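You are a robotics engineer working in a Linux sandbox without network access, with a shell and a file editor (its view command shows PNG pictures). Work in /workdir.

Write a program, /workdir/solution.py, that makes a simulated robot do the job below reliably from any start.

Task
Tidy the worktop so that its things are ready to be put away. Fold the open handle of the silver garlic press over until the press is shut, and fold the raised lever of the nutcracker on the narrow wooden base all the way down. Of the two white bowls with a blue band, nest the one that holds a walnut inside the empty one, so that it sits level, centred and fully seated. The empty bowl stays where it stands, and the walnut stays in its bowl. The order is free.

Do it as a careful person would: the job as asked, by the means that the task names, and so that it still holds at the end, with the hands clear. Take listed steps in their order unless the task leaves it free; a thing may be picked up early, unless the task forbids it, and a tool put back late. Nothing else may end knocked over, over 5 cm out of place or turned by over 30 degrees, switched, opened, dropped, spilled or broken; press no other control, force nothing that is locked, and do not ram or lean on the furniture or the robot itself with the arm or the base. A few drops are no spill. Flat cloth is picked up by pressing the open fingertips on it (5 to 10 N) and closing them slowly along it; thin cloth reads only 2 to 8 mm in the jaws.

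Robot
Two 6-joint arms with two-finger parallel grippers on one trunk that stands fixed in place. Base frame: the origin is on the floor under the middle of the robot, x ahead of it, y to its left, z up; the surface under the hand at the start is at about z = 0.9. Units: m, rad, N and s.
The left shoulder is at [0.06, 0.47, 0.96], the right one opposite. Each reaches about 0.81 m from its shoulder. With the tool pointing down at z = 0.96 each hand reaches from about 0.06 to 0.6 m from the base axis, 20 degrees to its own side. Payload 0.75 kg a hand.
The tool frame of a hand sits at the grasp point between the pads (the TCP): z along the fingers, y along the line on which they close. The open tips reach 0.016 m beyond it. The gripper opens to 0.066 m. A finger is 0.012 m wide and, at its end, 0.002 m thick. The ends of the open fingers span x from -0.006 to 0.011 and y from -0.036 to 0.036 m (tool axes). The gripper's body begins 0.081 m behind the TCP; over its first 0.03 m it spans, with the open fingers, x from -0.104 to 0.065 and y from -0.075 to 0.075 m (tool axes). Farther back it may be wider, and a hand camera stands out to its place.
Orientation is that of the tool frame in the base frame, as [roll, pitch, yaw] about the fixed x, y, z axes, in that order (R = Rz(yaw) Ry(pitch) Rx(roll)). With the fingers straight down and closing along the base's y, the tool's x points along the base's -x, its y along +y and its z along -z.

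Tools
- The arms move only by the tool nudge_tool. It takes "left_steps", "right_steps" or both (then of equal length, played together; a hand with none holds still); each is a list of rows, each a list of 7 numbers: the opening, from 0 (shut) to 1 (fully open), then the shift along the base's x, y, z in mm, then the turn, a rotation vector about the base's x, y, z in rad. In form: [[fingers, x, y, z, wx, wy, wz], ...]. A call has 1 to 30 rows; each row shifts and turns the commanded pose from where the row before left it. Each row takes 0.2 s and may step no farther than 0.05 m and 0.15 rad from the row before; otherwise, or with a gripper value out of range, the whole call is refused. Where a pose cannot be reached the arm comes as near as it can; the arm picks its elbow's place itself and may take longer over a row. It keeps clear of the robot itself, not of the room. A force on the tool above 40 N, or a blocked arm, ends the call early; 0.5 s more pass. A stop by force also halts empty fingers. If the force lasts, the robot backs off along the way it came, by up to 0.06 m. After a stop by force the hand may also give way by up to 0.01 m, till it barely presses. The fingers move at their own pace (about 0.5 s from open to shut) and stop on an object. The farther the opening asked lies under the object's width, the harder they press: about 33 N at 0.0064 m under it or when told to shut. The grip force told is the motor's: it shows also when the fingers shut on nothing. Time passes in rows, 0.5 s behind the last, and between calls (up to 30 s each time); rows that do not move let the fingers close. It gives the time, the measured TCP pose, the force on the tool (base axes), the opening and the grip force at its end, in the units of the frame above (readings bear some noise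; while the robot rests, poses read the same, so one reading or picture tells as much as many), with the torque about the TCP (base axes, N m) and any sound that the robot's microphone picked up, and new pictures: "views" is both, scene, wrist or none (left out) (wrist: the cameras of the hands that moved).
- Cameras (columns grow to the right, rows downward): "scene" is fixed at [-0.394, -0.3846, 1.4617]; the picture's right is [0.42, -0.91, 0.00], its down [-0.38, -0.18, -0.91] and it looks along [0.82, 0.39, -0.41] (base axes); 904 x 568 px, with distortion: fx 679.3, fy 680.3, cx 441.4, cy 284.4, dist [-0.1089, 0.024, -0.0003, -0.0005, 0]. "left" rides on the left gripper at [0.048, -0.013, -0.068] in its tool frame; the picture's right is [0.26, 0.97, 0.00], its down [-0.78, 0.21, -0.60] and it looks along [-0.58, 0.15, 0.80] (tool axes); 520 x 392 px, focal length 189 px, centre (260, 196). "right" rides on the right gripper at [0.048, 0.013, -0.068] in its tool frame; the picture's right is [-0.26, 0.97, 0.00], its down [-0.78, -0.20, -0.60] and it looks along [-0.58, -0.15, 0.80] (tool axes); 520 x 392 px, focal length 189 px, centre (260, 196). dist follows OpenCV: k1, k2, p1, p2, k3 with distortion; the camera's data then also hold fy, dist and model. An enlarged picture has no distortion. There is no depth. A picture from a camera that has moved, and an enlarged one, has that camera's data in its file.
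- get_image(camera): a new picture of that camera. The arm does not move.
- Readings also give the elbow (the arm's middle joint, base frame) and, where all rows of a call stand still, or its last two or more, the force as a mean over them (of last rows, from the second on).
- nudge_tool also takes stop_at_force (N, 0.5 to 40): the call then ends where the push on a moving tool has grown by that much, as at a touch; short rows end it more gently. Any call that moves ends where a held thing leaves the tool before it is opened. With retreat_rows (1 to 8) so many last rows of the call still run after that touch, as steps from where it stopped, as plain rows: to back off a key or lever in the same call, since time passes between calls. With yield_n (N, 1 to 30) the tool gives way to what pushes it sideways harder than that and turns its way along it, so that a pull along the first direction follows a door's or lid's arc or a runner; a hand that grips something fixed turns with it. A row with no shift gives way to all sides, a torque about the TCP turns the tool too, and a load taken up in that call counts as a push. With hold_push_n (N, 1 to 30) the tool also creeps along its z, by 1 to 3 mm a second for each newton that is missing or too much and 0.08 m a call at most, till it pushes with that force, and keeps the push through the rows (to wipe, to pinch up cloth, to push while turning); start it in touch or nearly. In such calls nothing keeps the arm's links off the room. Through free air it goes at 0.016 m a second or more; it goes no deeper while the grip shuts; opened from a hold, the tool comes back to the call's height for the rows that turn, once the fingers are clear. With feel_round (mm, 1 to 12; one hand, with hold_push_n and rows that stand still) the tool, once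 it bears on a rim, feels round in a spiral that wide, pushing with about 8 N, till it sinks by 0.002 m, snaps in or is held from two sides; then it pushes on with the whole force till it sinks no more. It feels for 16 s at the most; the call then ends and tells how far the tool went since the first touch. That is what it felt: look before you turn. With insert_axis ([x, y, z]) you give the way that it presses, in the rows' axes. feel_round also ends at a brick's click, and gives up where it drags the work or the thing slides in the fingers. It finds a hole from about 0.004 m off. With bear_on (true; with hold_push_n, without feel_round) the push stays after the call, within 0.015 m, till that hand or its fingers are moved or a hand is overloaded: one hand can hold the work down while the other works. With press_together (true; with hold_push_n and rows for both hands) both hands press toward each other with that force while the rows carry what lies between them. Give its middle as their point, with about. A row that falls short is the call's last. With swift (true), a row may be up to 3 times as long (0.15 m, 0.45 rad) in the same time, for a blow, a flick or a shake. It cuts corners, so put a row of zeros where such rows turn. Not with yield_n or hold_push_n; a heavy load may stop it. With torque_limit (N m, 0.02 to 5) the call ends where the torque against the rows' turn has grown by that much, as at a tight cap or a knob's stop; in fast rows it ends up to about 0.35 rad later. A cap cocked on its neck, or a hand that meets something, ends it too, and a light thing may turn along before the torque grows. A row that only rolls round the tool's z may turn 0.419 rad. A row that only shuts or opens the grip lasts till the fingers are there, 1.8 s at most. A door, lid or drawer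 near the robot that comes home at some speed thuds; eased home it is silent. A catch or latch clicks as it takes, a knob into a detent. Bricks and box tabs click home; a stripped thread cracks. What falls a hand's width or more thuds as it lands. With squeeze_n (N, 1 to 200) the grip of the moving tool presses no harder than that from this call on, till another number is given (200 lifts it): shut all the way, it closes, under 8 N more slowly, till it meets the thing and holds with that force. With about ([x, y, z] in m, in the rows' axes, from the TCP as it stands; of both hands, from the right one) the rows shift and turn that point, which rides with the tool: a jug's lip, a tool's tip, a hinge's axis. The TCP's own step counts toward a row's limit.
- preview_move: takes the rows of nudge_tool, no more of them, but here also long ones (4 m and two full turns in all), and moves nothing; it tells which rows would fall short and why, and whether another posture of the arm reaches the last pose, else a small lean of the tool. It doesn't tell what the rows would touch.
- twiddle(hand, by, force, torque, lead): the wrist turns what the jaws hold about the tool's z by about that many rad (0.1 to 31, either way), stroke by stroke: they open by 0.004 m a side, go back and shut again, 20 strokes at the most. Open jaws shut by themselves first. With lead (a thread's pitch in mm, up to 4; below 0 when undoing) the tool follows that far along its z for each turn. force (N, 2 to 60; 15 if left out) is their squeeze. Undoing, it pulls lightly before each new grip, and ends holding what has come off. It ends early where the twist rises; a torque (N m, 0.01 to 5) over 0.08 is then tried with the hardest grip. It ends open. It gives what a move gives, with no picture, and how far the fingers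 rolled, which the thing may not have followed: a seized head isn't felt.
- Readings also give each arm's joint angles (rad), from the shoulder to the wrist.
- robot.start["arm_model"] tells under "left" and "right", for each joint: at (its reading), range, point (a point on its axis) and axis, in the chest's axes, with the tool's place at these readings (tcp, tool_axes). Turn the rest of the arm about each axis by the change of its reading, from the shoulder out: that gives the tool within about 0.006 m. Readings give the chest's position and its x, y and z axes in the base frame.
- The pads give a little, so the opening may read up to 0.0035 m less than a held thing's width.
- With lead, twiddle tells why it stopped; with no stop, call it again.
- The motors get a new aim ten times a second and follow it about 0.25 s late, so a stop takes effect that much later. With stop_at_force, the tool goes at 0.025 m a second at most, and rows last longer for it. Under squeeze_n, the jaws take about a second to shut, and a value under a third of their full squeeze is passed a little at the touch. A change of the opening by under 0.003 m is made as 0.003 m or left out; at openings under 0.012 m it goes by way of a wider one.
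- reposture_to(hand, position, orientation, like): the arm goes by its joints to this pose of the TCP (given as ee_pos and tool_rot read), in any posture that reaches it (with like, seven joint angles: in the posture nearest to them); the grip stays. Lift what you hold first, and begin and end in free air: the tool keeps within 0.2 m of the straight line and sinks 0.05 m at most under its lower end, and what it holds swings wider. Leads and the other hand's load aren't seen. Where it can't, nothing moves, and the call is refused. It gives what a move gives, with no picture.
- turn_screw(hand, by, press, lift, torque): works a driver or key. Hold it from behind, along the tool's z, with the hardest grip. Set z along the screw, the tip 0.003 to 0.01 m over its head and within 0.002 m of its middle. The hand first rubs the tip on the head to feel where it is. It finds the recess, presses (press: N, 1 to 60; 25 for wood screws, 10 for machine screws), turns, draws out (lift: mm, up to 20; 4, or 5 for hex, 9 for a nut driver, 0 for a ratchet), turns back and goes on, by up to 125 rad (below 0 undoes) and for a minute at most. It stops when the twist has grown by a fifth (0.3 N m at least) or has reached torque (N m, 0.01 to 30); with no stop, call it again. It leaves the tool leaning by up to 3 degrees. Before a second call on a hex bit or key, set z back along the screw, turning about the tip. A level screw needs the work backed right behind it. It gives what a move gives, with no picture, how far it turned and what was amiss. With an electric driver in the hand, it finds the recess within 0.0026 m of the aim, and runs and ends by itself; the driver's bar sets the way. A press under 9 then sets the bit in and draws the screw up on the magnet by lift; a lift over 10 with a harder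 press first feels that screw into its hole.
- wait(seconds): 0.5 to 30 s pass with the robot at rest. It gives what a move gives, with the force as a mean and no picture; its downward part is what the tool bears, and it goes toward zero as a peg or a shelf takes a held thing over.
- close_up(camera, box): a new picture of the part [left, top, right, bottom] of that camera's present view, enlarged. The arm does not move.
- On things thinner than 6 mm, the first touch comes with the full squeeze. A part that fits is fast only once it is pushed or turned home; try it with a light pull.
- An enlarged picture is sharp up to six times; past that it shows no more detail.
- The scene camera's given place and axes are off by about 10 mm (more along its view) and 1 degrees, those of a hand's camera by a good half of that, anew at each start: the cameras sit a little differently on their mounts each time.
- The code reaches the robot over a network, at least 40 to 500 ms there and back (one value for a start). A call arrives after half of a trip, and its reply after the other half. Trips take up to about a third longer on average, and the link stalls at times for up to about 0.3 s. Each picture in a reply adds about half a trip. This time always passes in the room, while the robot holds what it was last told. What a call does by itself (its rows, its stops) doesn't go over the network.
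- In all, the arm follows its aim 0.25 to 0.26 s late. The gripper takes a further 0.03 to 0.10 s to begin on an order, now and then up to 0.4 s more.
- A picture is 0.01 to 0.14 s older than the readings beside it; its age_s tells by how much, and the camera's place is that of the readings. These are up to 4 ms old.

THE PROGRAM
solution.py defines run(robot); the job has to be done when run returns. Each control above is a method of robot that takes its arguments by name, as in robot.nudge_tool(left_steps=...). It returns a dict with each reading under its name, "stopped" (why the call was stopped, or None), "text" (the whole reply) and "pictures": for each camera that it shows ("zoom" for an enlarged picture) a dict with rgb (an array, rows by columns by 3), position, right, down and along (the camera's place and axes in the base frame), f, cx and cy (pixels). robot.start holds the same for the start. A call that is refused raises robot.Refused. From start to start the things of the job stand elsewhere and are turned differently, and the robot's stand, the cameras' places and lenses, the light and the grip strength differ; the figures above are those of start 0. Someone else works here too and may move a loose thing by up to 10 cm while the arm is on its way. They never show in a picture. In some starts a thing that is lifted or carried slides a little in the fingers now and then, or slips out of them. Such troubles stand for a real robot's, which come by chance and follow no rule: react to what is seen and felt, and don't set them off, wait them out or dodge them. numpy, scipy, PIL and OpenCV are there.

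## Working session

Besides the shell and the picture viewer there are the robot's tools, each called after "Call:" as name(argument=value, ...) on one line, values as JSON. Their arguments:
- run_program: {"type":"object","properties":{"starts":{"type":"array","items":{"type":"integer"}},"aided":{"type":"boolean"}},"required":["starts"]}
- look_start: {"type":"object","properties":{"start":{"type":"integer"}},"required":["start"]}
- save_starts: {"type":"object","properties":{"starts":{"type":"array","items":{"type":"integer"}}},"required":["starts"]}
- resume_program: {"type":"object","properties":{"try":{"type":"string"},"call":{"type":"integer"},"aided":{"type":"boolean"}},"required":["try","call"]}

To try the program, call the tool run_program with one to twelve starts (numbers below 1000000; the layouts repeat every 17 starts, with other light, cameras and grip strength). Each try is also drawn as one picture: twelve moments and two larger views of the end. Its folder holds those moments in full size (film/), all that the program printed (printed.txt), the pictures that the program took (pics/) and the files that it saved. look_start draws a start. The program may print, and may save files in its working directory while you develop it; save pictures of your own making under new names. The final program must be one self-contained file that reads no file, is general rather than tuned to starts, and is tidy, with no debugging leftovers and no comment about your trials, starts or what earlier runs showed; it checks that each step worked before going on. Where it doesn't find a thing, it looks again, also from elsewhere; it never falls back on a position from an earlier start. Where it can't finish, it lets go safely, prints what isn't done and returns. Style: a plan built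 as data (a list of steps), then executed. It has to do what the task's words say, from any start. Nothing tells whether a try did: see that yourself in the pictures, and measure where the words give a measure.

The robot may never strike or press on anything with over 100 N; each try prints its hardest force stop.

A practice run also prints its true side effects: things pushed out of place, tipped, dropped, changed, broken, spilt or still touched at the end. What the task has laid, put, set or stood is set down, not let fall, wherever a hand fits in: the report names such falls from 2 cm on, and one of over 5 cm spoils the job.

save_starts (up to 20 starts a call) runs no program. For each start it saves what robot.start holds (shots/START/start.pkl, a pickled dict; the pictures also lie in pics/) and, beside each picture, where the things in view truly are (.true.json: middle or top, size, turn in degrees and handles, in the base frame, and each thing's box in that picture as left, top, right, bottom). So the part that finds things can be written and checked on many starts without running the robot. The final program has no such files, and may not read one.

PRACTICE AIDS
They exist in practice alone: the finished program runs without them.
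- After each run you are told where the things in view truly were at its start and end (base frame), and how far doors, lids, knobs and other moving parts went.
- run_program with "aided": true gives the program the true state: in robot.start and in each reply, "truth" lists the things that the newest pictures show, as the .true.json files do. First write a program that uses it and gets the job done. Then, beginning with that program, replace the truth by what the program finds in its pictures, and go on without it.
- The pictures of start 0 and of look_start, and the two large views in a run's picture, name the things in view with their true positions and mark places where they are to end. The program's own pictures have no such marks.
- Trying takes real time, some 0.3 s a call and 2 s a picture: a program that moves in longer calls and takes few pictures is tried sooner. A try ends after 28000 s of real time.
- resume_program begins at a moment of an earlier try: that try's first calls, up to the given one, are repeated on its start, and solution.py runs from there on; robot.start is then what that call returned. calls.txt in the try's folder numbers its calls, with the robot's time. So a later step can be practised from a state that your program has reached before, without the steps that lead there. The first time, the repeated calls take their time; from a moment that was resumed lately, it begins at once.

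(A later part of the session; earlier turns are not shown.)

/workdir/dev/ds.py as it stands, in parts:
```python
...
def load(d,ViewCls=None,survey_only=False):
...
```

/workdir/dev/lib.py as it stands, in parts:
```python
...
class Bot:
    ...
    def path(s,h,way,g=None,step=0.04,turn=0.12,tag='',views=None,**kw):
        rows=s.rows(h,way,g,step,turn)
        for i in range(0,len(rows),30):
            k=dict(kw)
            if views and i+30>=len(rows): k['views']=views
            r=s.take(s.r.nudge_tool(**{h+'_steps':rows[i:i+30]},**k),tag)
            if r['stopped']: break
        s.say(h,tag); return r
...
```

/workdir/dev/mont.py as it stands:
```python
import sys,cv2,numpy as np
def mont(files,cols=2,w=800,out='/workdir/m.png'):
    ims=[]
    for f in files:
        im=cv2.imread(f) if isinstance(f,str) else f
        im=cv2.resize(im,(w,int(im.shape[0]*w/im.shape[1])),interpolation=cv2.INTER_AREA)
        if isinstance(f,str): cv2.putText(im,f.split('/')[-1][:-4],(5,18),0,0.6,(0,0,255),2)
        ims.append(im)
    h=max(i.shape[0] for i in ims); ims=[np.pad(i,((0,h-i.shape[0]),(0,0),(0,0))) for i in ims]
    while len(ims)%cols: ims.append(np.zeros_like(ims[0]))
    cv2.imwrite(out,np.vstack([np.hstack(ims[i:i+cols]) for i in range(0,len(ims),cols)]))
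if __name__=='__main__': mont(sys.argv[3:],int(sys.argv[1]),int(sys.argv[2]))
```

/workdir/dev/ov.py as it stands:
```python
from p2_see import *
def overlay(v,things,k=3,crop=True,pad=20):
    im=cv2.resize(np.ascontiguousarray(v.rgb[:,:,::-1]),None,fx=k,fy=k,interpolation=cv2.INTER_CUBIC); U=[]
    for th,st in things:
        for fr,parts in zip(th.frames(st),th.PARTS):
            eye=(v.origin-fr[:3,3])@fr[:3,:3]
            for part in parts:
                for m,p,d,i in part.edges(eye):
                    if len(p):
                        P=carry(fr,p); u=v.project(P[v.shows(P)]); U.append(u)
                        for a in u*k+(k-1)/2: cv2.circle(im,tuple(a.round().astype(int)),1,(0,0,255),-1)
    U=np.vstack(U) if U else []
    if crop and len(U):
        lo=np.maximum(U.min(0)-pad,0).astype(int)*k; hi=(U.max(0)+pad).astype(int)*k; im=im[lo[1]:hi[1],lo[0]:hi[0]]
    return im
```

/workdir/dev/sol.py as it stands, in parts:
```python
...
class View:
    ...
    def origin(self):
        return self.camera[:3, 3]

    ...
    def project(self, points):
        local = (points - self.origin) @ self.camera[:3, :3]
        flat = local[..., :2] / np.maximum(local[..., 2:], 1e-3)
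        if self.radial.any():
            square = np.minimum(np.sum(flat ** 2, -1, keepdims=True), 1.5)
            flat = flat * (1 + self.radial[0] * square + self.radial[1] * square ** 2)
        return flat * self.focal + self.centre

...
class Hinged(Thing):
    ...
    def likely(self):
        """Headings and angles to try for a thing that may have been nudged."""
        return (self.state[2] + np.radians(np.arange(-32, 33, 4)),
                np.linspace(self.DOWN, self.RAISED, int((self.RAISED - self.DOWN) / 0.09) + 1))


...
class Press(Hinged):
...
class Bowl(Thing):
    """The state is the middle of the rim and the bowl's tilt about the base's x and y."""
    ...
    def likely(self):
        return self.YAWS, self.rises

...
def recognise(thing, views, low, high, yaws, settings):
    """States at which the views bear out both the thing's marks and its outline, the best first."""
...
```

```bash
cd /workdir && cat runs/017_start120/log.txt | cut -c1-170
```

```text
[40s #23]    nutcracker score 0.85 share 0.76 [ 0.735 -0.314  3.142  1.385]
[40s #23]    nutcracker score 0.61 share 0.47 [ 0.791 -0.312  3.151  1.355]
[40s #23]    nutcracker score 0.54 share 0.44 [ 0.439 -0.313 -0.002  1.15 ]
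[40s #23]    nutcracker score 0.53 share 0.24 [ 0.639 -0.164  4.537  1.327]
[40s #23]    garlic press score 0.72 share 0.89 [0.49  0.048 1.58  2.625]
[40s #23]    garlic press score 0.52 share 0.39 [0.315 0.646 1.493 2.75 ]
[40s #23]    garlic press score 0.49 share 0.15 [ 0.312 -0.581  1.504  2.66 ]
[40s #23]    garlic press score 0.43 share 0.37 [ 0.318 -0.445  4.794  2.837]
[40s #23]    bowl with the walnut score 0.91 share 0.95 [ 0.665 -0.145  0.971  0.    -0.   ]
[40s #23]    bowl with the walnut score 0.62 share 0.91 [ 0.427 -0.251  0.971  0.007  0.02 ]
[40s #23]    bowl with the walnut score 0.36 share 0.16 [ 0.279 -0.372  0.984 -0.028 -0.004]
[40s #23]    walnut [ 0.665 -0.145  0.971] 0.0
[40s #23]    walnut [ 0.427 -0.251  0.971] 0.5582469
[65s #26]    nutcracker score 0.95 share 0.89 [ 0.737 -0.313  3.147  1.398]
[65s #26]    nutcracker score 0.84 share 0.42 [ 0.802 -0.312  3.148 -0.069]
[65s #26]    nutcracker score 0.64 share 0.15 [ 0.729 -0.228  3.618 -0.104]
[65s #26]    nutcracker score 0.62 share 0.24 [ 0.797 -0.241  3.766  1.081]
[65s #26] angle nutcracker 80.10648586490504
[65s #26] SETBACK neither arm can swing the handle of the nutcracker
[68s #28]    nutcracker score 0.96 share 0.90 [ 0.737 -0.313  3.147  1.398]
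[68s #28]    nutcracker score 0.80 share 0.35 [ 0.821 -0.312  3.146 -0.09 ]
[68s #28]    nutcracker score 0.66 share 0.15 [ 0.734 -0.234  3.586 -0.017]
[68s #28]    nutcracker score 0.62 share 0.17 [ 0.724 -0.378  2.707 -0.027]
[68s #28] angle nutcracker 80.09541934668592
[68s #28] SETBACK neither arm can swing the handle of the nutcracker
[72s #30]    nutcracker score 0.96 share 0.89 [ 0.737 -0.313  3.147  1.398]
[72s #30]    nutcracker score 0.79 share 0.37 [ 0.823 -0.312  3.148 -0.101]
[72s #30]    nutcracker score 0.66 share 0.16 [ 0.728 -0.24   3.572  0.02 ]
[72s #30]    nutcracker score 0.62 share 0.34 [ 0.785 -0.263  3.679  1.125]
[72s #30] angle nutcracker 80.09727487602717
[72s #30] SETBACK neither arm can swing the handle of the nutcracker
[76s #32]    nutcracker score 0.96 share 0.90 [ 0.737 -0.313  3.147  1.398]
[76s #32]    nutcracker score 0.79 share 0.35 [ 0.82  -0.312  3.147 -0.087]
[76s #32]    nutcracker score 0.66 share 0.15 [ 0.728 -0.241  3.57   0.032]
[76s #32]    nutcracker score 0.62 share 0.32 [ 0.783 -0.266  3.7    1.095]
[76s #32] angle nutcracker 80.09440562502789
[89s #35]    garlic press score 0.94 share 0.75 [0.494 0.049 1.58  2.618]
[89s #35]    garlic press score 0.53 share 0.21 [ 0.524 -0.013  1.792  2.565]
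[89s #35]    garlic press score 0.50 share 0.28 [0.441 0.145 1.561 2.602]
[89s #35]    garlic press score 0.36 share 0.41 [ 0.595 -0.075  2.129  2.341]
[89s #35] angle garlic press 150.0277917954062
[89s #35] left [ 0.647 -0.486 -0.587] [ 0.644 -0.127 -0.754] [array([0.55 , 0.034, 0.089])]
[98s #38] confirm garlic press share 0.62 moved 3.8
[106s #44] confirm garlic press share 0.40 moved 2.9
[177s #86]    garlic press score 0.87 share 0.67 [0.504 0.05  1.67  0.047]
[177s #86]    garlic press score 0.66 share 0.62 [ 0.505 -0.017  1.647  0.04 ]
[177s #86]    garlic press score 0.46 share 0.19 [ 0.567 -0.003  2.113  1.466]
[177s #86]    garlic press score 0.43 share 0.36 [0.547 0.123 1.726 2.489]
[177s #86] angle garlic press 2.673356878647662
[188s #89]    bowl with the walnut score 0.88 share 0.88 [ 0.431 -0.251  0.97   0.003 -0.003]
[188s #89] right [array([0.749, 0.046, 0.033]), array([260.,   0.,  50.])]
[203s #93]    empty [ 0.669 -0.142  0.971] 0.99 rel [-237.798 -108.544   -0.727] [ 0.18  -0.147]
[203s #94] confirm bowl with the walnut share 1.00 moved 0.6
[214s #100] width 0.0035
[225s #108] watch [-2.536  5.103  0.093] 0.67 w 0.0035
[225s #108]    empty [ 0.669 -0.142  0.971] 0.98 rel [-112.168  -44.906   74.54 ] [ 0.046 -2.166]
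[228s #110] watch [-2.604 -7.191 -1.851] 0.76 w 0.0035
[228s #110]    empty [ 0.669 -0.142  0.971] 0.99 rel [-91.254 -47.219  88.846] [-1.841  0.9  ]
[230s #112] watch [-0.001  0.321 -0.099] 0.83 w 0.0035
[230s #112]    empty [ 0.669 -0.142  0.971] 0.97 rel [-66.811 -30.854  89.236] [-0.043  0.35 ]
[232s #114] watch [ 0.702 -1.788 -1.346] 0.88 w 0.0035
[232s #114]    empty [ 0.669 -0.142  0.971] 0.97 rel [-45.55  -24.812  86.798] [-0.072  0.033]
[234s #116] watch [-0.06   1.079  0.264] 0.91 w 0.0035
[234s #116]    empty [ 0.669 -0.142  0.971] 0.97 rel [-23.76  -11.349  83.924] [0.048 0.018]
[236s #118] watch [ 0.375  0.232 -0.75 ] 0.89 w 0.0035
[236s #118]    empty [ 0.669 -0.142  0.971] 0.97 rel [-3.435 -2.978 68.834] [ 0.29 -0.01]
[238s #120] watch [ 1.194 -1.395 -0.37 ] 0.89 w 0.0035
[238s #120]    empty [ 0.669 -0.142  0.971] 0.97 rel [ 0.922 -0.155 77.955] [-0.233 -0.272]
[240s #122] watch [-1.805  2.124  0.591] 0.91 w 0.0035
[240s #122]    empty [ 0.669 -0.142  0.971] 0.95 rel [-0.71   2.014 62.496] [ 0.232 -0.068]
[242s #124] watch [-0.268 -0.067 -1.081] 0.93 w 0.0035
[242s #124]    empty [ 0.669 -0.142  0.971] 0.96 rel [ 0.081 -0.309 48.341] [-0.176  0.102]
[244s #126] watch [-0.537  0.906  0.849] 0.94 w 0.0035
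[244s #126]    empty [ 0.67  -0.142  0.971] 0.98 rel [-0.772  0.298 38.57 ] [0.102 0.411]
[252s #133] watch [-0.793 -0.05   0.818] 0.94 w 0.0035
[252s #133]    empty [ 0.67  -0.142  0.971] 0.96 rel [ 0.557 -2.501 25.698] [ 0.776 -0.232]
[257s #136] watch [ 0.98  -0.69   0.125] 0.96 w 0.0035
[257s #136]    empty [ 0.669 -0.142  0.971] 0.98 rel [ 2.898  2.148 43.914] [0.316 0.309]
[259s #138] watch [-0.449  0.058 -0.293] 0.96 w 0.0035
[259s #138]    empty [ 0.669 -0.141  0.971] 0.96 rel [-0.875 -1.93  31.122] [ 0.404 -0.083]
[262s #141] watch [ 0.235 -0.012 -0.249] 0.96 w 0.0035
[262s #141]    empty [ 0.668 -0.141  0.971] 0.98 rel [-0.436 -1.978 29.423] [ 0.491 -0.455]
[266s #144] watch [ 0.423 -0.19  -1.216] 0.94 w 0.0035
[266s #144]    empty [ 0.668 -0.141  0.971] 0.98 rel [ 1.189 -3.253 53.657] [ 1.202 -1.251]
[269s #146] watch [-0.772  0.325  1.143] 0.96 w 0.0035
[269s #146]    empty [ 0.668 -0.141  0.971] 0.98 rel [-1.235 -0.487 36.252] [-0.518  0.279]
[280s #156] watch [-0.519 -1.522 -0.367] 0.95 w 0.0035
[280s #156]    empty [ 0.669 -0.14   0.971] 0.96 rel [ 1.052 -3.382 16.344] [0.518 0.272]
[304s #165]    bowl with the walnut score 0.82 share 0.93 [ 0.668 -0.141  0.989  0.006 -0.01 ]
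[304s #165]    empty [ 0.669 -0.14   0.971] 0.00 rel [-0.777 -0.729 17.755] [ 0.337 -0.573]
[304s #165] right [array([0.946, 0.034, 0.023]), array([260.,   0.,  60.])]
[318s #169]    empty [ 0.668 -0.139  0.971] 0.96 rel [-0.311 -1.412 17.788] [ 0.337 -0.573]
[318s #170] confirm bowl with the walnut share 0.94 moved 0.3
[328s #176] width 0.0046
[331s #178] watch [-4.71  -0.228 -3.017] 0.94 w 0.0043
[331s #178]    empty [ 0.66  -0.142  0.971] 0.96 rel [ 4.129 -0.543 52.409] [-5.19  -1.362]
[333s #180] watch [ 2.446 -2.531 -1.578] 0.92 w 0.0043
[333s #180]    empty [ 0.66  -0.142  0.971] 0.97 rel [13.071  0.04  76.904] [-0.569 -1.28 ]
[335s #182] watch [-1.108  1.512  0.447] 0.94 w 0.0043
[335s #182]    empty [ 0.66  -0.142  0.971] 0.95 rel [-0.554  2.262 81.107] [-0.005 -0.04 ]
[338s #184] watch [ 0.002 -0.372 -0.452] 0.90 w 0.0043
[338s #184]    empty [ 0.66  -0.142  0.971] 0.95 rel [-0.654 -1.139 65.47 ] [ 0.291 -0.254]
[340s #186] watch [-0.109  0.646 -0.911] 0.94 w 0.0043
[340s #186]    empty [ 0.66  -0.142  0.971] 0.95 rel [-2.176 -0.571 55.109] [ 0.074 -0.582]
[342s #188] watch [-0.335  0.663  0.77 ] 0.96 w 0.0043
[342s #188]    empty [ 0.66  -0.142  0.971] 0.94 rel [-0.33   0.438 38.954] [0.467 0.074]
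[351s #196] watch [-0.782 -0.509  0.765] 0.96 w 0.0043
[351s #196]    empty [ 0.66  -0.142  0.971] 0.96 rel [-0.012 -2.274 20.429] [ 0.515 -0.679]
[356s #199] watch [1.139 0.406 0.322] 0.96 w 0.0043
[356s #199]    empty [ 0.66  -0.144  0.971] 0.94 rel [ 0.15   4.196 47.754] [-0.55  -1.418]
[358s #201] watch [ 0.195  0.462 -1.086] 0.97 w 0.0043
[358s #201]    empty [ 0.66  -0.144  0.971] 0.96 rel [-0.567  1.115 36.908] [0.536 0.056]
[365s #207] watch [-1.066 -0.127  1.542] 0.97 w 0.0043
[365s #207]    empty [ 0.661 -0.143  0.971] 0.94 rel [-0.181 -2.035 26.682] [ 1.472 -0.697]
[369s #210] watch [ 0.971  0.326 -0.702] 0.97 w 0.0043
[369s #210]    empty [ 0.66  -0.144  0.971] 0.96 rel [ 0.844  3.13  46.305] [-1.316 -1.429]
[371s #212] watch [ 0.028 -0.88  -0.341] 0.97 w 0.0043
[371s #212]    empty [ 0.66  -0.144  0.971] 0.96 rel [ 0.044  0.002 33.097] [0.332 0.365]
[378s #218] watch [-0.914  0.795  0.319] 0.97 w 0.0043
[378s #218]    empty [ 0.66  -0.144  0.971] 0.94 rel [-0.005 -1.645 25.727] [ 0.825 -0.402]
[383s #221] watch [ 2.494 -4.122 -1.72 ] 0.95 w 0.0043
[383s #221]    empty [ 0.659 -0.144  0.971] 0.95 rel [ 2.252 -1.787 46.229] [-0.721 -2.15 ]
[385s #223] watch [-0.308  0.563 -0.127] 0.97 w 0.0043
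[385s #223]    empty [ 0.659 -0.144  0.971] 0.94 rel [-0.461 -0.422 35.757] [-0.095 -0.12 ]
[396s #233] watch [-0.656  0.798 -0.259] 0.97 w 0.0043
[396s #233]    empty [ 0.659 -0.142  0.971] 0.96 rel [ 1.668 -4.892 15.908] [-0.09  -0.851]
[420s #242]    bowl with the walnut score 0.83 share 0.93 [ 0.659 -0.143  0.99   0.019 -0.017]
[420s #242]    empty [ 0.659 -0.142  0.971] 0.00 rel [-0.207 -0.962 18.682] [ 1.081 -0.99 ]
[420s #242] right [array([0.786, 0.065, 0.033]), array([150.,   0., -50.])]
[434s #247]    empty [ 0.659 -0.142  0.971] 0.96 rel [-0.414 -1.147 18.714] [ 1.081 -0.99 ]
[434s #248] confirm bowl with the walnut share 0.93 moved 1.1
[445s #254] width 0.0064
[447s #256] watch [ 0.6   -5.285 -1.024] 0.94 w 0.0064
[447s #256]    empty [ 0.654 -0.145  0.971] 0.95 rel [ 4.833 -3.923 57.963] [-0.997  2.55 ]
[449s #258] watch [ 1.179 -0.954 -0.561] 0.95 w 0.0064
[449s #258]    empty [ 0.654 -0.145  0.971] 0.95 rel [ 8.016  2.742 75.085] [-0.551 -1.08 ]
[452s #260] watch [-1.264  1.817  0.998] 0.92 w 0.0064
[452s #260]    empty [ 0.654 -0.145  0.971] 0.95 rel [-3.34   2.905 77.969] [0.843 1.444]
[454s #262] watch [ 0.699 -1.84  -1.446] 0.91 w 0.0064
[454s #262]    empty [ 0.654 -0.145  0.971] 0.97 rel [ 0.047 -2.527 62.84 ] [-0.221 -0.799]
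[456s #264] watch [ 1.389 -1.805 -1.719] 0.99 w 0.0064
[456s #264]    empty [ 0.654 -0.145  0.971] 0.95 rel [-1.02  -1.493 54.537] [ 0.445 -1.39 ]
[458s #266] watch [-1.386  1.506  0.792] 0.98 w 0.0064
[458s #266]    empty [ 0.654 -0.145  0.971] 0.98 rel [-0.027 -1.529 37.762] [-0.373  0.573]
[469s #275] watch [-0.786  0.761  0.355] 0.98 w 0.0064
[469s #275]    empty [ 0.653 -0.14   0.971] 1.00 rel [ 2.443 -5.036 15.326] [-0.254 -0.18 ]
[490s #284]    bowl with the walnut score 0.82 share 0.93 [ 0.654 -0.141  0.989  0.01  -0.013]
[490s #284]    empty [ 0.653 -0.14   0.971] 0.00 rel [ 0.462 -0.613 17.704] [ 0.577 -0.725]
[496s #286]    nutcracker score 0.96 share 0.89 [ 0.737 -0.313  3.143  1.4  ]
[496s #286]    nutcracker score 0.78 share 0.40 [ 0.802 -0.312  3.145 -0.145]
[496s #286]    nutcracker score 0.63 share 0.18 [ 0.716 -0.239  3.686  0.141]
[496s #286]    nutcracker score 0.61 share 0.32 [ 0.808 -0.243  3.772  0.879]
[496s #286] angle nutcracker 80.21984090689715
[496s #286] right [ 0.663  0.644 -0.383] [ 0.132  0.643 -0.754] [array([0.177, 0.024, 0.006])]
[511s #289] confirm nutcracker share 0.80 moved 1.7
[523s #298] confirm nutcracker share 0.63 moved 1.7
[574s #326]    nutcracker score 0.96 share 0.76 [ 0.737 -0.313  3.145 -0.127]
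[574s #326]    nutcracker score 0.74 share 0.49 [ 0.797 -0.313  3.14  -0.013]
[574s #326]    nutcracker score 0.65 share 0.19 [ 0.726 -0.26   3.54   0.003]
[574s #326]    nutcracker score 0.62 share 0.18 [ 0.728 -0.382  2.813  0.006]
[574s #326] angle nutcracker -7.272349105124954
[579s #328]    bowl with the walnut score 0.83 share 0.95 [ 0.654 -0.141  0.989  0.01  -0.01 ]
[579s #328]    empty [ 0.653 -0.141  0.971] 1.00 rel [ 0.304  0.417 17.654] [ 0.591 -0.591]
[585s #329] cpu 57.123872397
```

```bash
cd /workdir && cat runs/017_start121/log.txt | cut -c1-170
```

```text
[34s #23]    nutcracker score 0.88 share 0.83 [ 0.679 -0.263  3.131  1.385]
[34s #23]    nutcracker score 0.60 share 0.62 [ 0.472 -0.261 -0.006  1.586]
[34s #23]    nutcracker score 0.60 share 0.42 [ 0.75  -0.267  3.114  1.067]
[34s #23]    nutcracker score 0.54 share 0.43 [ 0.382 -0.262  0.     1.344]
[34s #23]    garlic press score 0.79 share 0.90 [0.437 0.103 1.56  2.618]
[34s #23]    garlic press score 0.56 share 0.42 [ 0.464 -0.01   5.138  2.726]
[34s #23]    garlic press score 0.49 share 0.04 [ 0.179 -0.528  1.724  2.618]
[34s #23]    garlic press score 0.49 share 0.08 [ 0.191 -0.449  4.411  2.575]
[34s #23]    bowl with the walnut score 0.89 share 0.96 [ 0.656 -0.05   0.971 -0.     0.002]
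[34s #23]    bowl with the walnut score 0.71 share 0.96 [ 0.372 -0.196  0.97  -0.01   0.001]
[34s #23]    walnut [ 0.656 -0.05   0.971] 0.0
[34s #23]    walnut [ 0.372 -0.196  0.97 ] 0.54162234
[54s #25]    nutcracker score 0.95 share 0.88 [ 0.679 -0.263  3.132  1.412]
[54s #25]    nutcracker score 0.84 share 0.38 [ 0.752 -0.263  3.135  0.014]
[54s #25]    nutcracker score 0.63 share 0.22 [ 0.67  -0.179  3.634  0.232]
[54s #25]    nutcracker score 0.60 share 0.08 [ 0.655 -0.351  2.544 -0.119]
[54s #25] angle nutcracker 80.89304592325877
[54s #25] right [ 0.669  0.636 -0.383] [ 0.139  0.641 -0.754] [array([0.824, 0.024, 0.006])]
[68s #29] confirm nutcracker share 0.79 moved 1.0
[76s #36] confirm nutcracker share 0.61 moved 1.3
[120s #64]    nutcracker score 0.89 share 0.79 [ 0.679 -0.263  3.13  -0.121]
[120s #64]    nutcracker score 0.68 share 0.45 [ 0.74  -0.264  3.13  -0.042]
[120s #64]    nutcracker score 0.59 share 0.20 [ 0.67  -0.198  3.525 -0.003]
[120s #64]    nutcracker score 0.58 share 0.24 [ 0.667 -0.33   2.79  -0.044]
[120s #64] angle nutcracker -6.94516605324943
[128s #67]    garlic press score 0.94 share 0.91 [0.44  0.104 1.573 2.636]
[128s #67]    garlic press score 0.51 share 0.37 [ 0.505 -0.015  1.816  2.824]
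[128s #67]    garlic press score 0.43 share 0.30 [0.472 0.047 1.223 2.425]
[128s #67]    garlic press score 0.42 share 0.27 [0.427 0.17  1.347 2.633]
[128s #67] angle garlic press 151.0231568659494
[128s #67] left [ 0.767 -0.411 -0.492] [ 0.766  0.002 -0.643] [array([0.889, 0.022, 0.078])]
[142s #70] confirm garlic press share 0.78 moved 1.8
[149s #76] confirm garlic press share 0.40 moved 1.8
[206s #117]    garlic press score 0.87 share 0.66 [0.447 0.101 1.66  0.043]
[206s #117]    garlic press score 0.48 share 0.41 [0.477 0.166 1.609 1.04 ]
[206s #117]    garlic press score 0.44 share 0.47 [0.448 0.036 1.646 0.04 ]
[206s #117]    garlic press score 0.42 share 0.32 [0.509 0.093 2.082 1.539]
[206s #117] angle garlic press 2.4777915068487086
[215s #120]    bowl with the walnut score 0.84 share 1.00 [ 0.373 -0.196  0.971  0.004  0.007]
[215s #120] right [array([0.577, 0.033, 0.023]), array([170., -15., -60.])]
[229s #124]    empty [ 0.658 -0.051  0.971] 0.97 rel [-284.378 -144.09     0.234] [0.211 0.375]
[229s #125] confirm bowl with the walnut share 0.94 moved 1.1
[237s #131] width 0.0053
[249s #141] watch [-2.72  -1.767 -1.491] 0.67 w 0.005
[249s #141]    empty [ 0.658 -0.052  0.971] 0.99 rel [-112.254  -54.727   65.254] [1.084 6.544]
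[251s #143] watch [ 1.475 -5.104 -6.703] 0.87 w 0.005
[251s #143]    empty [ 0.658 -0.052  0.971] 0.97 rel [-85.916 -47.48   80.651] [ 3.287 -5.196]
[253s #145] watch [ 1.822 -3.89  -1.188] 0.85 w 0.005
[253s #145]    empty [ 0.657 -0.052  0.971] 0.96 rel [-63.345 -39.967  85.798] [-1.431 -0.357]
[255s #147] watch [2.415 3.774 1.288] 0.93 w 0.0039
[255s #147]    empty [ 0.657 -0.052  0.971] 0.97 rel [-41.603 -16.843  90.024] [ 0.793 -2.486]
[256s #149] watch [0.787 1.448 0.478] 0.96 w 0.0039
[256s #149]    empty [ 0.658 -0.052  0.971] 0.97 rel [-20.429 -11.012  84.358] [-0.213  0.181]
[258s #151] watch [ 1.143  4.831 -2.695] 0.99 w 0.0034
[258s #151]    empty [ 0.657 -0.052  0.971] 0.95 rel [ 0.036  7.527 65.388] [ 1.039 -0.113]
[260s #153] watch [ 0.543 -0.645 -0.06 ] 0.97 w 0.0034
[260s #153]    empty [ 0.658 -0.052  0.971] 0.97 rel [ 1.556 -1.029 81.483] [-0.     0.081]
[261s #155] watch [-1.201  1.527 -0.491] 0.96 w 0.0034
[261s #155]    empty [ 0.657 -0.052  0.971] 0.95 rel [-1.559  4.325 49.615] [0.259 0.666]
[263s #157] watch [ 0.687  0.236 -0.16 ] 0.96 w 0.0034
[263s #157]    empty [ 0.657 -0.052  0.971] 0.96 rel [ 1.151 -0.559 47.161] [-0.366 -0.323]
[264s #159] watch [-0.153 -0.794 -0.362] 0.96 w 0.0034
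[264s #159]    empty [ 0.657 -0.052  0.971] 0.95 rel [ 0.169 -1.524 39.2  ] [ 0.415 -0.211]
[272s #168] watch [0.105 0.68  1.97 ] 0.99 w 0.0034
[272s #168]    empty [ 0.655 -0.051  0.971] 0.96 rel [ 1.756 -2.889 25.895] [ 0.613 -3.296]
[276s #171] watch [ 1.114 -0.336 -1.817] 0.94 w 0.0034
[276s #171]    empty [ 0.654 -0.051  0.971] 0.96 rel [ 2.994 -1.521 42.498] [-0.001 -0.097]
[277s #173] watch [ 0.341 -0.479 -0.493] 0.98 w 0.0034
[277s #173]    empty [ 0.653 -0.048  0.971] 0.94 rel [ 1.683 -2.203 29.542] [-0.438  0.518]
[282s #179] watch [-0.048 -0.257  0.471] 0.97 w 0.0034
[282s #179]    empty [ 0.651 -0.047  0.971] 0.96 rel [ 3.253 -4.488 14.761] [-0.666 -0.971]
[298s #188]    bowl with the walnut score 0.86 share 0.91 [ 0.653 -0.045  0.987  0.     0.007]
[298s #188]    empty [ 0.651 -0.047  0.971] 0.00 rel [ 2.397  1.894 16.081] [0.027 0.409]
[298s #188] right [array([0.207, 0.063, 0.029]), array([160.,   0., -50.])]
[311s #193]    empty [ 0.65  -0.047  0.971] 0.98 rel [ 2.618  1.624 16.122] [0.027 0.409]
[311s #194] confirm bowl with the walnut share 1.00 moved 0.9
[328s #204] width 0.0076
[330s #206] watch [-1.978 -5.456  0.236] 0.97 w 0.0064
[330s #206]    empty [ 0.652 -0.044  0.971] 0.03 rel [  1.812 -11.36   84.278] [ 4.781 -1.28 ]
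[330s #206]    empty bowl score 0.63 share 0.77 [ 0.598 -0.012  0.97   0.004 -0.007]
[330s #206]    empty bowl score 0.51 share 0.19 [ 0.692 -0.133  0.966  0.075  0.031]
[351s #224] STOPPED stopped in row 3 (right hand): the held thing left the tool; the commanded pose is now the measured one
[351s #224] SETBACK stopped in row 3 (right hand): the held thing left the tool; the commanded pose is now the measured one
[368s #230]    bowl with the walnut score 0.47 share 0.90 [ 0.622 -0.016  0.983  0.03   0.014]
[368s #230]    empty [ 0.598 -0.012  0.97 ] 0.00 rel [23.364 -4.106 13.1  ] [1.708 0.781]
[368s #230] right [array([0.221, 0.059, 0.026]), array([170.,   0., -50.])]
[379s #234]    empty [ 0.61  -0.017  0.97 ] 0.90 rel [12.072  0.975 13.045] [1.708 0.781]
[379s #235] confirm bowl with the walnut share 0.69 moved 4.0
[397s #245] width 0.0095
[399s #247] watch [-11.331  -6.11    3.241] 0.70 w 0.0095
[399s #247]    empty [ 0.606 -0.012  0.97 ] 0.17 rel [  5.866 -15.233  80.747] [ 4.675 -0.571]
[399s #247]    empty bowl score 0.63 share 0.20 [ 0.644 -0.089  0.967  0.094  0.046]
[402s #249] STOPPED stopped in row 3 (right hand): the force on the tool passed its limit at 50 N (the readings are from after the stop); the commanded pose is now the me
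[408s #254] SETBACK the empty bowl no longer shows where it was
[444s #274] STOPPED stopped in row 5 (right hand): the force on the tool passed its limit at 52 N (the readings are from after the stop); the commanded pose is now the me
[444s #274] SETBACK stopped in row 5 (right hand): the force on the tool passed its limit at 52 N (the readings are from after the stop); the commanded pose is now the me
[485s #298]    bowl with the walnut score 0.80 share 0.92 [ 0.631 -0.01   0.988  0.     0.002]
[485s #298]    walnut [ 0.631 -0.01   0.988] 0.0
[485s #298] SETBACK the bowl with the walnut is not to be seen
[531s #322]    bowl with the walnut score 0.69 share 0.88 [ 0.631 -0.009  0.988 -0.005  0.001]
[531s #322]    walnut [ 0.631 -0.009  0.988] 0.09525748
[531s #322] SETBACK the bowl with the walnut is not to be seen
[531s #322] SETBACK the worktop has been searched from all sides
[531s #322] SETBACK the worktop has been searched from all sides
[541s #323] cpu 73.939665394
```

View /workdir/runs/017_start121/film.png

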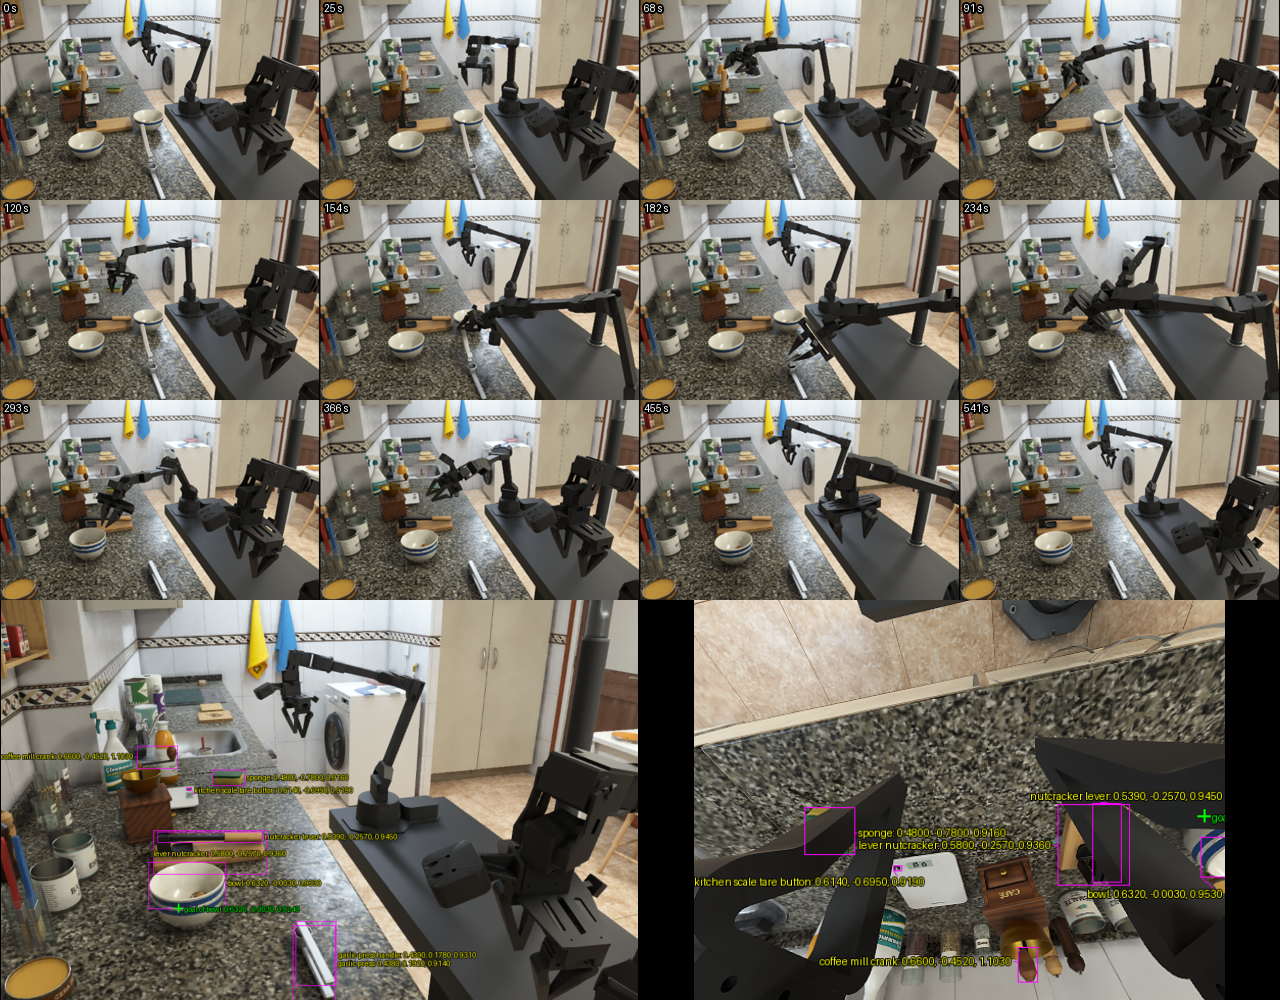

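```bash
cd /workdir && cat > dev/d1.py <<'EOF'
import sys,pickle; sys.path.insert(0,'/workdir/dev')
from p4_job import *
from ov import overlay
from mont import mont
np.set_printoptions(precision=3,suppress=True,linewidth=170)
ims=[]
for d in sys.argv[1:]:
    D=pickle.load(open(f'/workdir/runs/{d}/dump.pkl','rb'))
    for e in D:
        if e[0]=='look' and 'bowl' in e[1]:
            b=Bowl('b',[0]); v=e[2]; s=e[3]
            print(d,v.origin,s, np.degrees(np.arctan2(v.origin[2]-s[2],np.linalg.norm((v.origin-s[:3])[:2]))))
            u=v.project(s[:3]).astype(int)
            im=cv2.resize(np.ascontiguousarray(v.rgb[max(u[1]-90,0):u[1]+90,max(u[0]-110,0):u[0]+110,::-1]),None,fx=2,fy=2)
            ims.append(im)
mont(ims,4,380)
EOF
python3 dev/d1.py 017_start120 017_start121
```

```text
017_start120 [ 0.335 -0.374  1.068] [ 0.427 -0.251  0.971  0.007  0.02 ] 32.09752982729578
017_start120 [ 0.534 -0.218  1.081] [ 0.67  -0.143  0.988  0.009  0.005] 31.0405301719244
017_start120 [ 0.525 -0.22   1.082] [ 0.661 -0.147  0.987 -0.002 -0.015] 31.625796439666487
017_start120 [ 0.52  -0.22   1.081] [ 0.656 -0.145  0.987 -0.004 -0.003] 31.346419094960325
017_start120 [ 0.518 -0.217  1.081] [ 0.654 -0.141  0.989  0.01  -0.013] 30.543269985392502
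017_start121 [ 0.229 -0.243  1.063] [ 0.372 -0.196  0.97  -0.01   0.001] 31.437873286046617
017_start121 [ 0.529 -0.138  1.08 ] [ 0.654 -0.051  0.986 -0.012 -0.017] 31.898859199419626
017_start121 [ 0.47  -0.075  1.073] [ 0.645 -0.033  1.008  0.069 -0.079] 19.642764983801857
```

View /workdir/m.png

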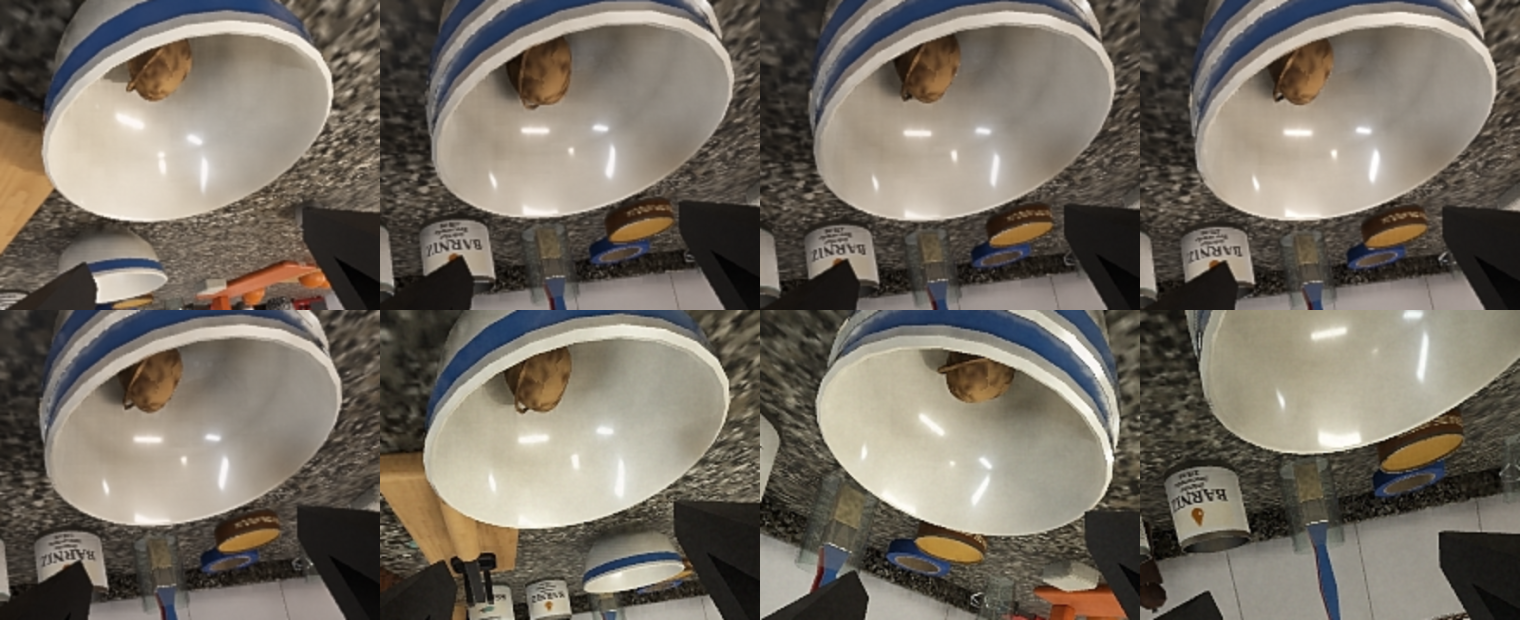

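```bash
cd /workdir && cat runs/016_start103/printed.txt | cut -c1-200; cat > dev/d2.py <<'EOF'
import sys,pickle; sys.path.insert(0,'/workdir/dev')
from p4_job import *
from ov import overlay
from mont import mont
np.set_printoptions(precision=3,suppress=True,linewidth=170)
ims=[]
D=pickle.load(open(f'/workdir/runs/{sys.argv[1]}/dump.pkl','rb'))
W=[e for e in D if e[0]=='watch']
for i,e in enumerate(W):
    print(i,[(t['name'],t.get('centre') or t.get('top'),t.get('yaw'),t.get('tilt')) for t in e[5] if 'bowl' in t['name']])
for i in map(int,sys.argv[2:]):
    e=W[i]; v=e[2]; u=v.project(e[4][:3]).astype(int)
    ims.append(cv2.resize(np.ascontiguousarray(v.rgb[max(u[1]-90,0):u[1]+90,max(u[0]-110,0):u[0]+110,::-1]),None,fx=2,fy=2)[::-1,::-1].copy())
if ims: mont(ims,4,380)
EOF
python3 dev/d2.py 017_start121 10 13 14 15
```

```text
6 [([0.667, -0.144, 0.959], -89.0, 2), ([0.666, -0.144, 0.935], -4.0, 0)]
4 [([0.666, -0.143, 0.959], -87.0, 1), ([0.666, -0.143, 0.935], -2.0, 0)]
4 [([0.666, -0.142, 0.957], -84.0, 1), ([0.666, -0.143, 0.935], 3.0, 0)]
4 [([0.666, -0.142, 0.955], -82.0, 2), ([0.666, -0.142, 0.936], 7.0, 0)]
4 [([0.666, -0.142, 0.953], -80.0, 1), ([0.666, -0.142, 0.935], 10.0, 0)]
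4 [([0.666, -0.142, 0.953], -78.0, 1), ([0.666, -0.142, 0.935], 12.0, 0)]
4 [([0.666, -0.142, 0.953], -76.0, 1), ([0.666, -0.142, 0.935], 14.0, 0)]
5 [([0.667, -0.142, 0.954], -73.0, 1), ([0.667, -0.142, 0.935], 16.0, 0)]
4 [([0.666, -0.142, 0.955], -71.0, 1), ([0.666, -0.142, 0.935], 18.0, 0)]
5 [([0.666, -0.142, 0.954], -69.0, 1), ([0.666, -0.143, 0.935], 21.0, 0)]
4 [([0.666, -0.142, 0.956], -66.0, 1), ([0.665, -0.143, 0.935], 23.0, 0)]
7 [([0.667, -0.142, 0.954], -64.0, 2), ([0.667, -0.143, 0.935], 25.0, 0)]
6 [([0.667, -0.143, 0.956], -62.0, 1), ([0.666, -0.143, 0.935], 26.0, 0)]
7 [([0.667, -0.143, 0.956], -60.0, 2), ([0.667, -0.143, 0.935], 29.0, 0)]
8 [([0.668, -0.143, 0.955], -58.0, 2), ([0.667, -0.143, 0.935], 32.0, 0)]
7 [([0.667, -0.143, 0.957], -55.0, 2), ([0.667, -0.144, 0.935], 33.0, 0)]
0 [('bowl', [0.549, -0.096, 0.996], -98.0, 6), ('bowl', [0.66, -0.044, 0.904], 71.0, None), ('bowl', [0.66, -0.044, 0.935], 71.0, 0)]
1 [('bowl', [0.578, -0.084, 1.018], -99.0, 6), ('bowl', [0.66, -0.044, 0.904], 71.0, None), ('bowl', [0.66, -0.044, 0.935], 71.0, 0)]
2 [('bowl', [0.595, -0.076, 1.024], -101.0, 1), ('bowl', [0.66, -0.044, 0.904], 71.0, None), ('bowl', [0.66, -0.044, 0.935], 71.0, 0)]
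3 [('bowl', [0.617, -0.052, 1.028], -98.0, 2), ('bowl', [0.66, -0.044, 0.904], 71.0, None), ('bowl', [0.66, -0.044, 0.935], 71.0, 0)]
4 [('bowl', [0.636, -0.048, 1.022], -100.0, 1), ('bowl', [0.66, -0.044, 0.904], 71.0, None), ('bowl', [0.66, -0.044, 0.935], 71.0, 0)]
5 [('bowl', [0.657, -0.031, 1.002], -97.0, 2), ('bowl', [0.66, -0.044, 0.904], 71.0, None), ('bowl', [0.66, -0.044, 0.935], 71.0, 0)]
6 [('bowl', [0.658, -0.04, 1.018], -98.0, 1), ('bowl', [0.66, -0.044, 0.904], 71.0, None), ('bowl', [0.66, -0.044, 0.935], 71.0, 0)]
7 [('bowl', [0.656, -0.036, 0.987], -97.0, 2), ('bowl', [0.66, -0.044, 0.904], 71.0, None), ('bowl', [0.66, -0.044, 0.935], 71.0, 0)]
8 [('bowl', [0.659, -0.041, 0.984], -97.0, 1), ('bowl', [0.66, -0.044, 0.904], 71.0, None), ('bowl', [0.66, -0.044, 0.935], 71.0, 0)]
9 [('bowl', [0.657, -0.041, 0.977], -98.0, 1), ('bowl', [0.66, -0.043, 0.904], 71.0, None), ('bowl', [0.66, -0.043, 0.935], 71.0, 0)]
10 [('bowl', [0.659, -0.042, 0.963], -98.0, 2), ('bowl', [0.66, -0.043, 0.905], 72.0, None), ('bowl', [0.659, -0.043, 0.936], 72.0, 1)]
11 [('bowl', [0.657, -0.04, 0.98], -108.0, 1), ('bowl', [0.657, -0.043, 0.904], 73.0, None), ('bowl', [0.657, -0.043, 0.935], 73.0, 0)]
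12 [('bowl', [0.653, -0.038, 0.967], -107.0, 2), ('bowl', [0.657, -0.042, 0.905], 73.0, None), ('bowl', [0.656, -0.041, 0.937], 73.0, 2)]
13 [('bowl', [0.653, -0.039, 0.953], -107.0, 0), ('bowl', [0.654, -0.039, 0.904], 73.0, None), ('bowl', [0.654, -0.039, 0.935], 73.0, 0)]
14 [('bowl', [0.655, -0.042, 1.02], -109.0, 5), ('bowl', [0.601, -0.005, 0.904], 66.0, None), ('bowl', [0.601, -0.005, 0.935], 66.0, 0)]
15 [('bowl', [0.619, -0.021, 1.028], -93.0, 6), ('bowl', [0.619, -0.016, 0.98], 57.0, None), ('bowl', [0.619, -0.019, 1.011], 57.0, 6)]
```

View /workdir/m.png

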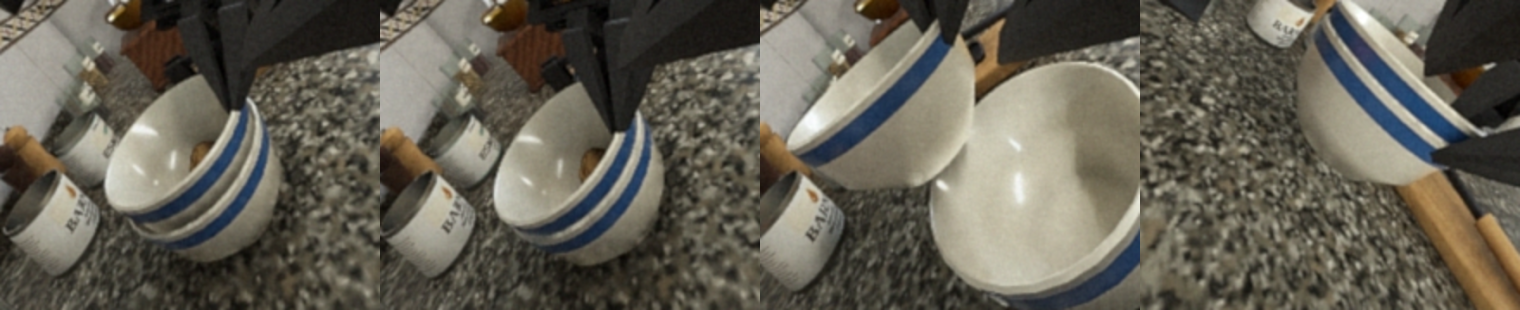

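```bash
cd /workdir
cat > dev/d3.py <<'EOF'
import sys,pickle; sys.path.insert(0,'/workdir/dev')
from p4_job import *
from ov import overlay
from mont import mont
LOGGER[0]=lambda *a:None
np.set_printoptions(precision=3,suppress=True,linewidth=170)
ims=[]
for d in sys.argv[1:]:
    D=pickle.load(open(f'/workdir/runs/{d}/dump.pkl','rb'))
    for e in D:
        if e[0]=='look' and 'press' in e[1] and e[3][3]<1:
            p=Press(); v=e[2]; p.state=e[3]
            s=recognise(p,[v],e[3][:2]-.13,e[3][:2]+.13,*p.likely())[0]
            print(d,v.origin,e[3],s)
            ims+= [overlay(v,[(p,s)],k=4)[::-1,::-1].copy()]
mont(ims,1,1100)
EOF
python3 dev/d3.py 017_start120 017_start121
```

```text
017_start120 [0.34  0.116 1.044] [0.494 0.049 1.58  0.   ] [0.504 0.05  1.67  0.047]
017_start121 [0.287 0.167 1.047] [0.44  0.104 1.573 0.   ] [0.447 0.101 1.66  0.043]
```

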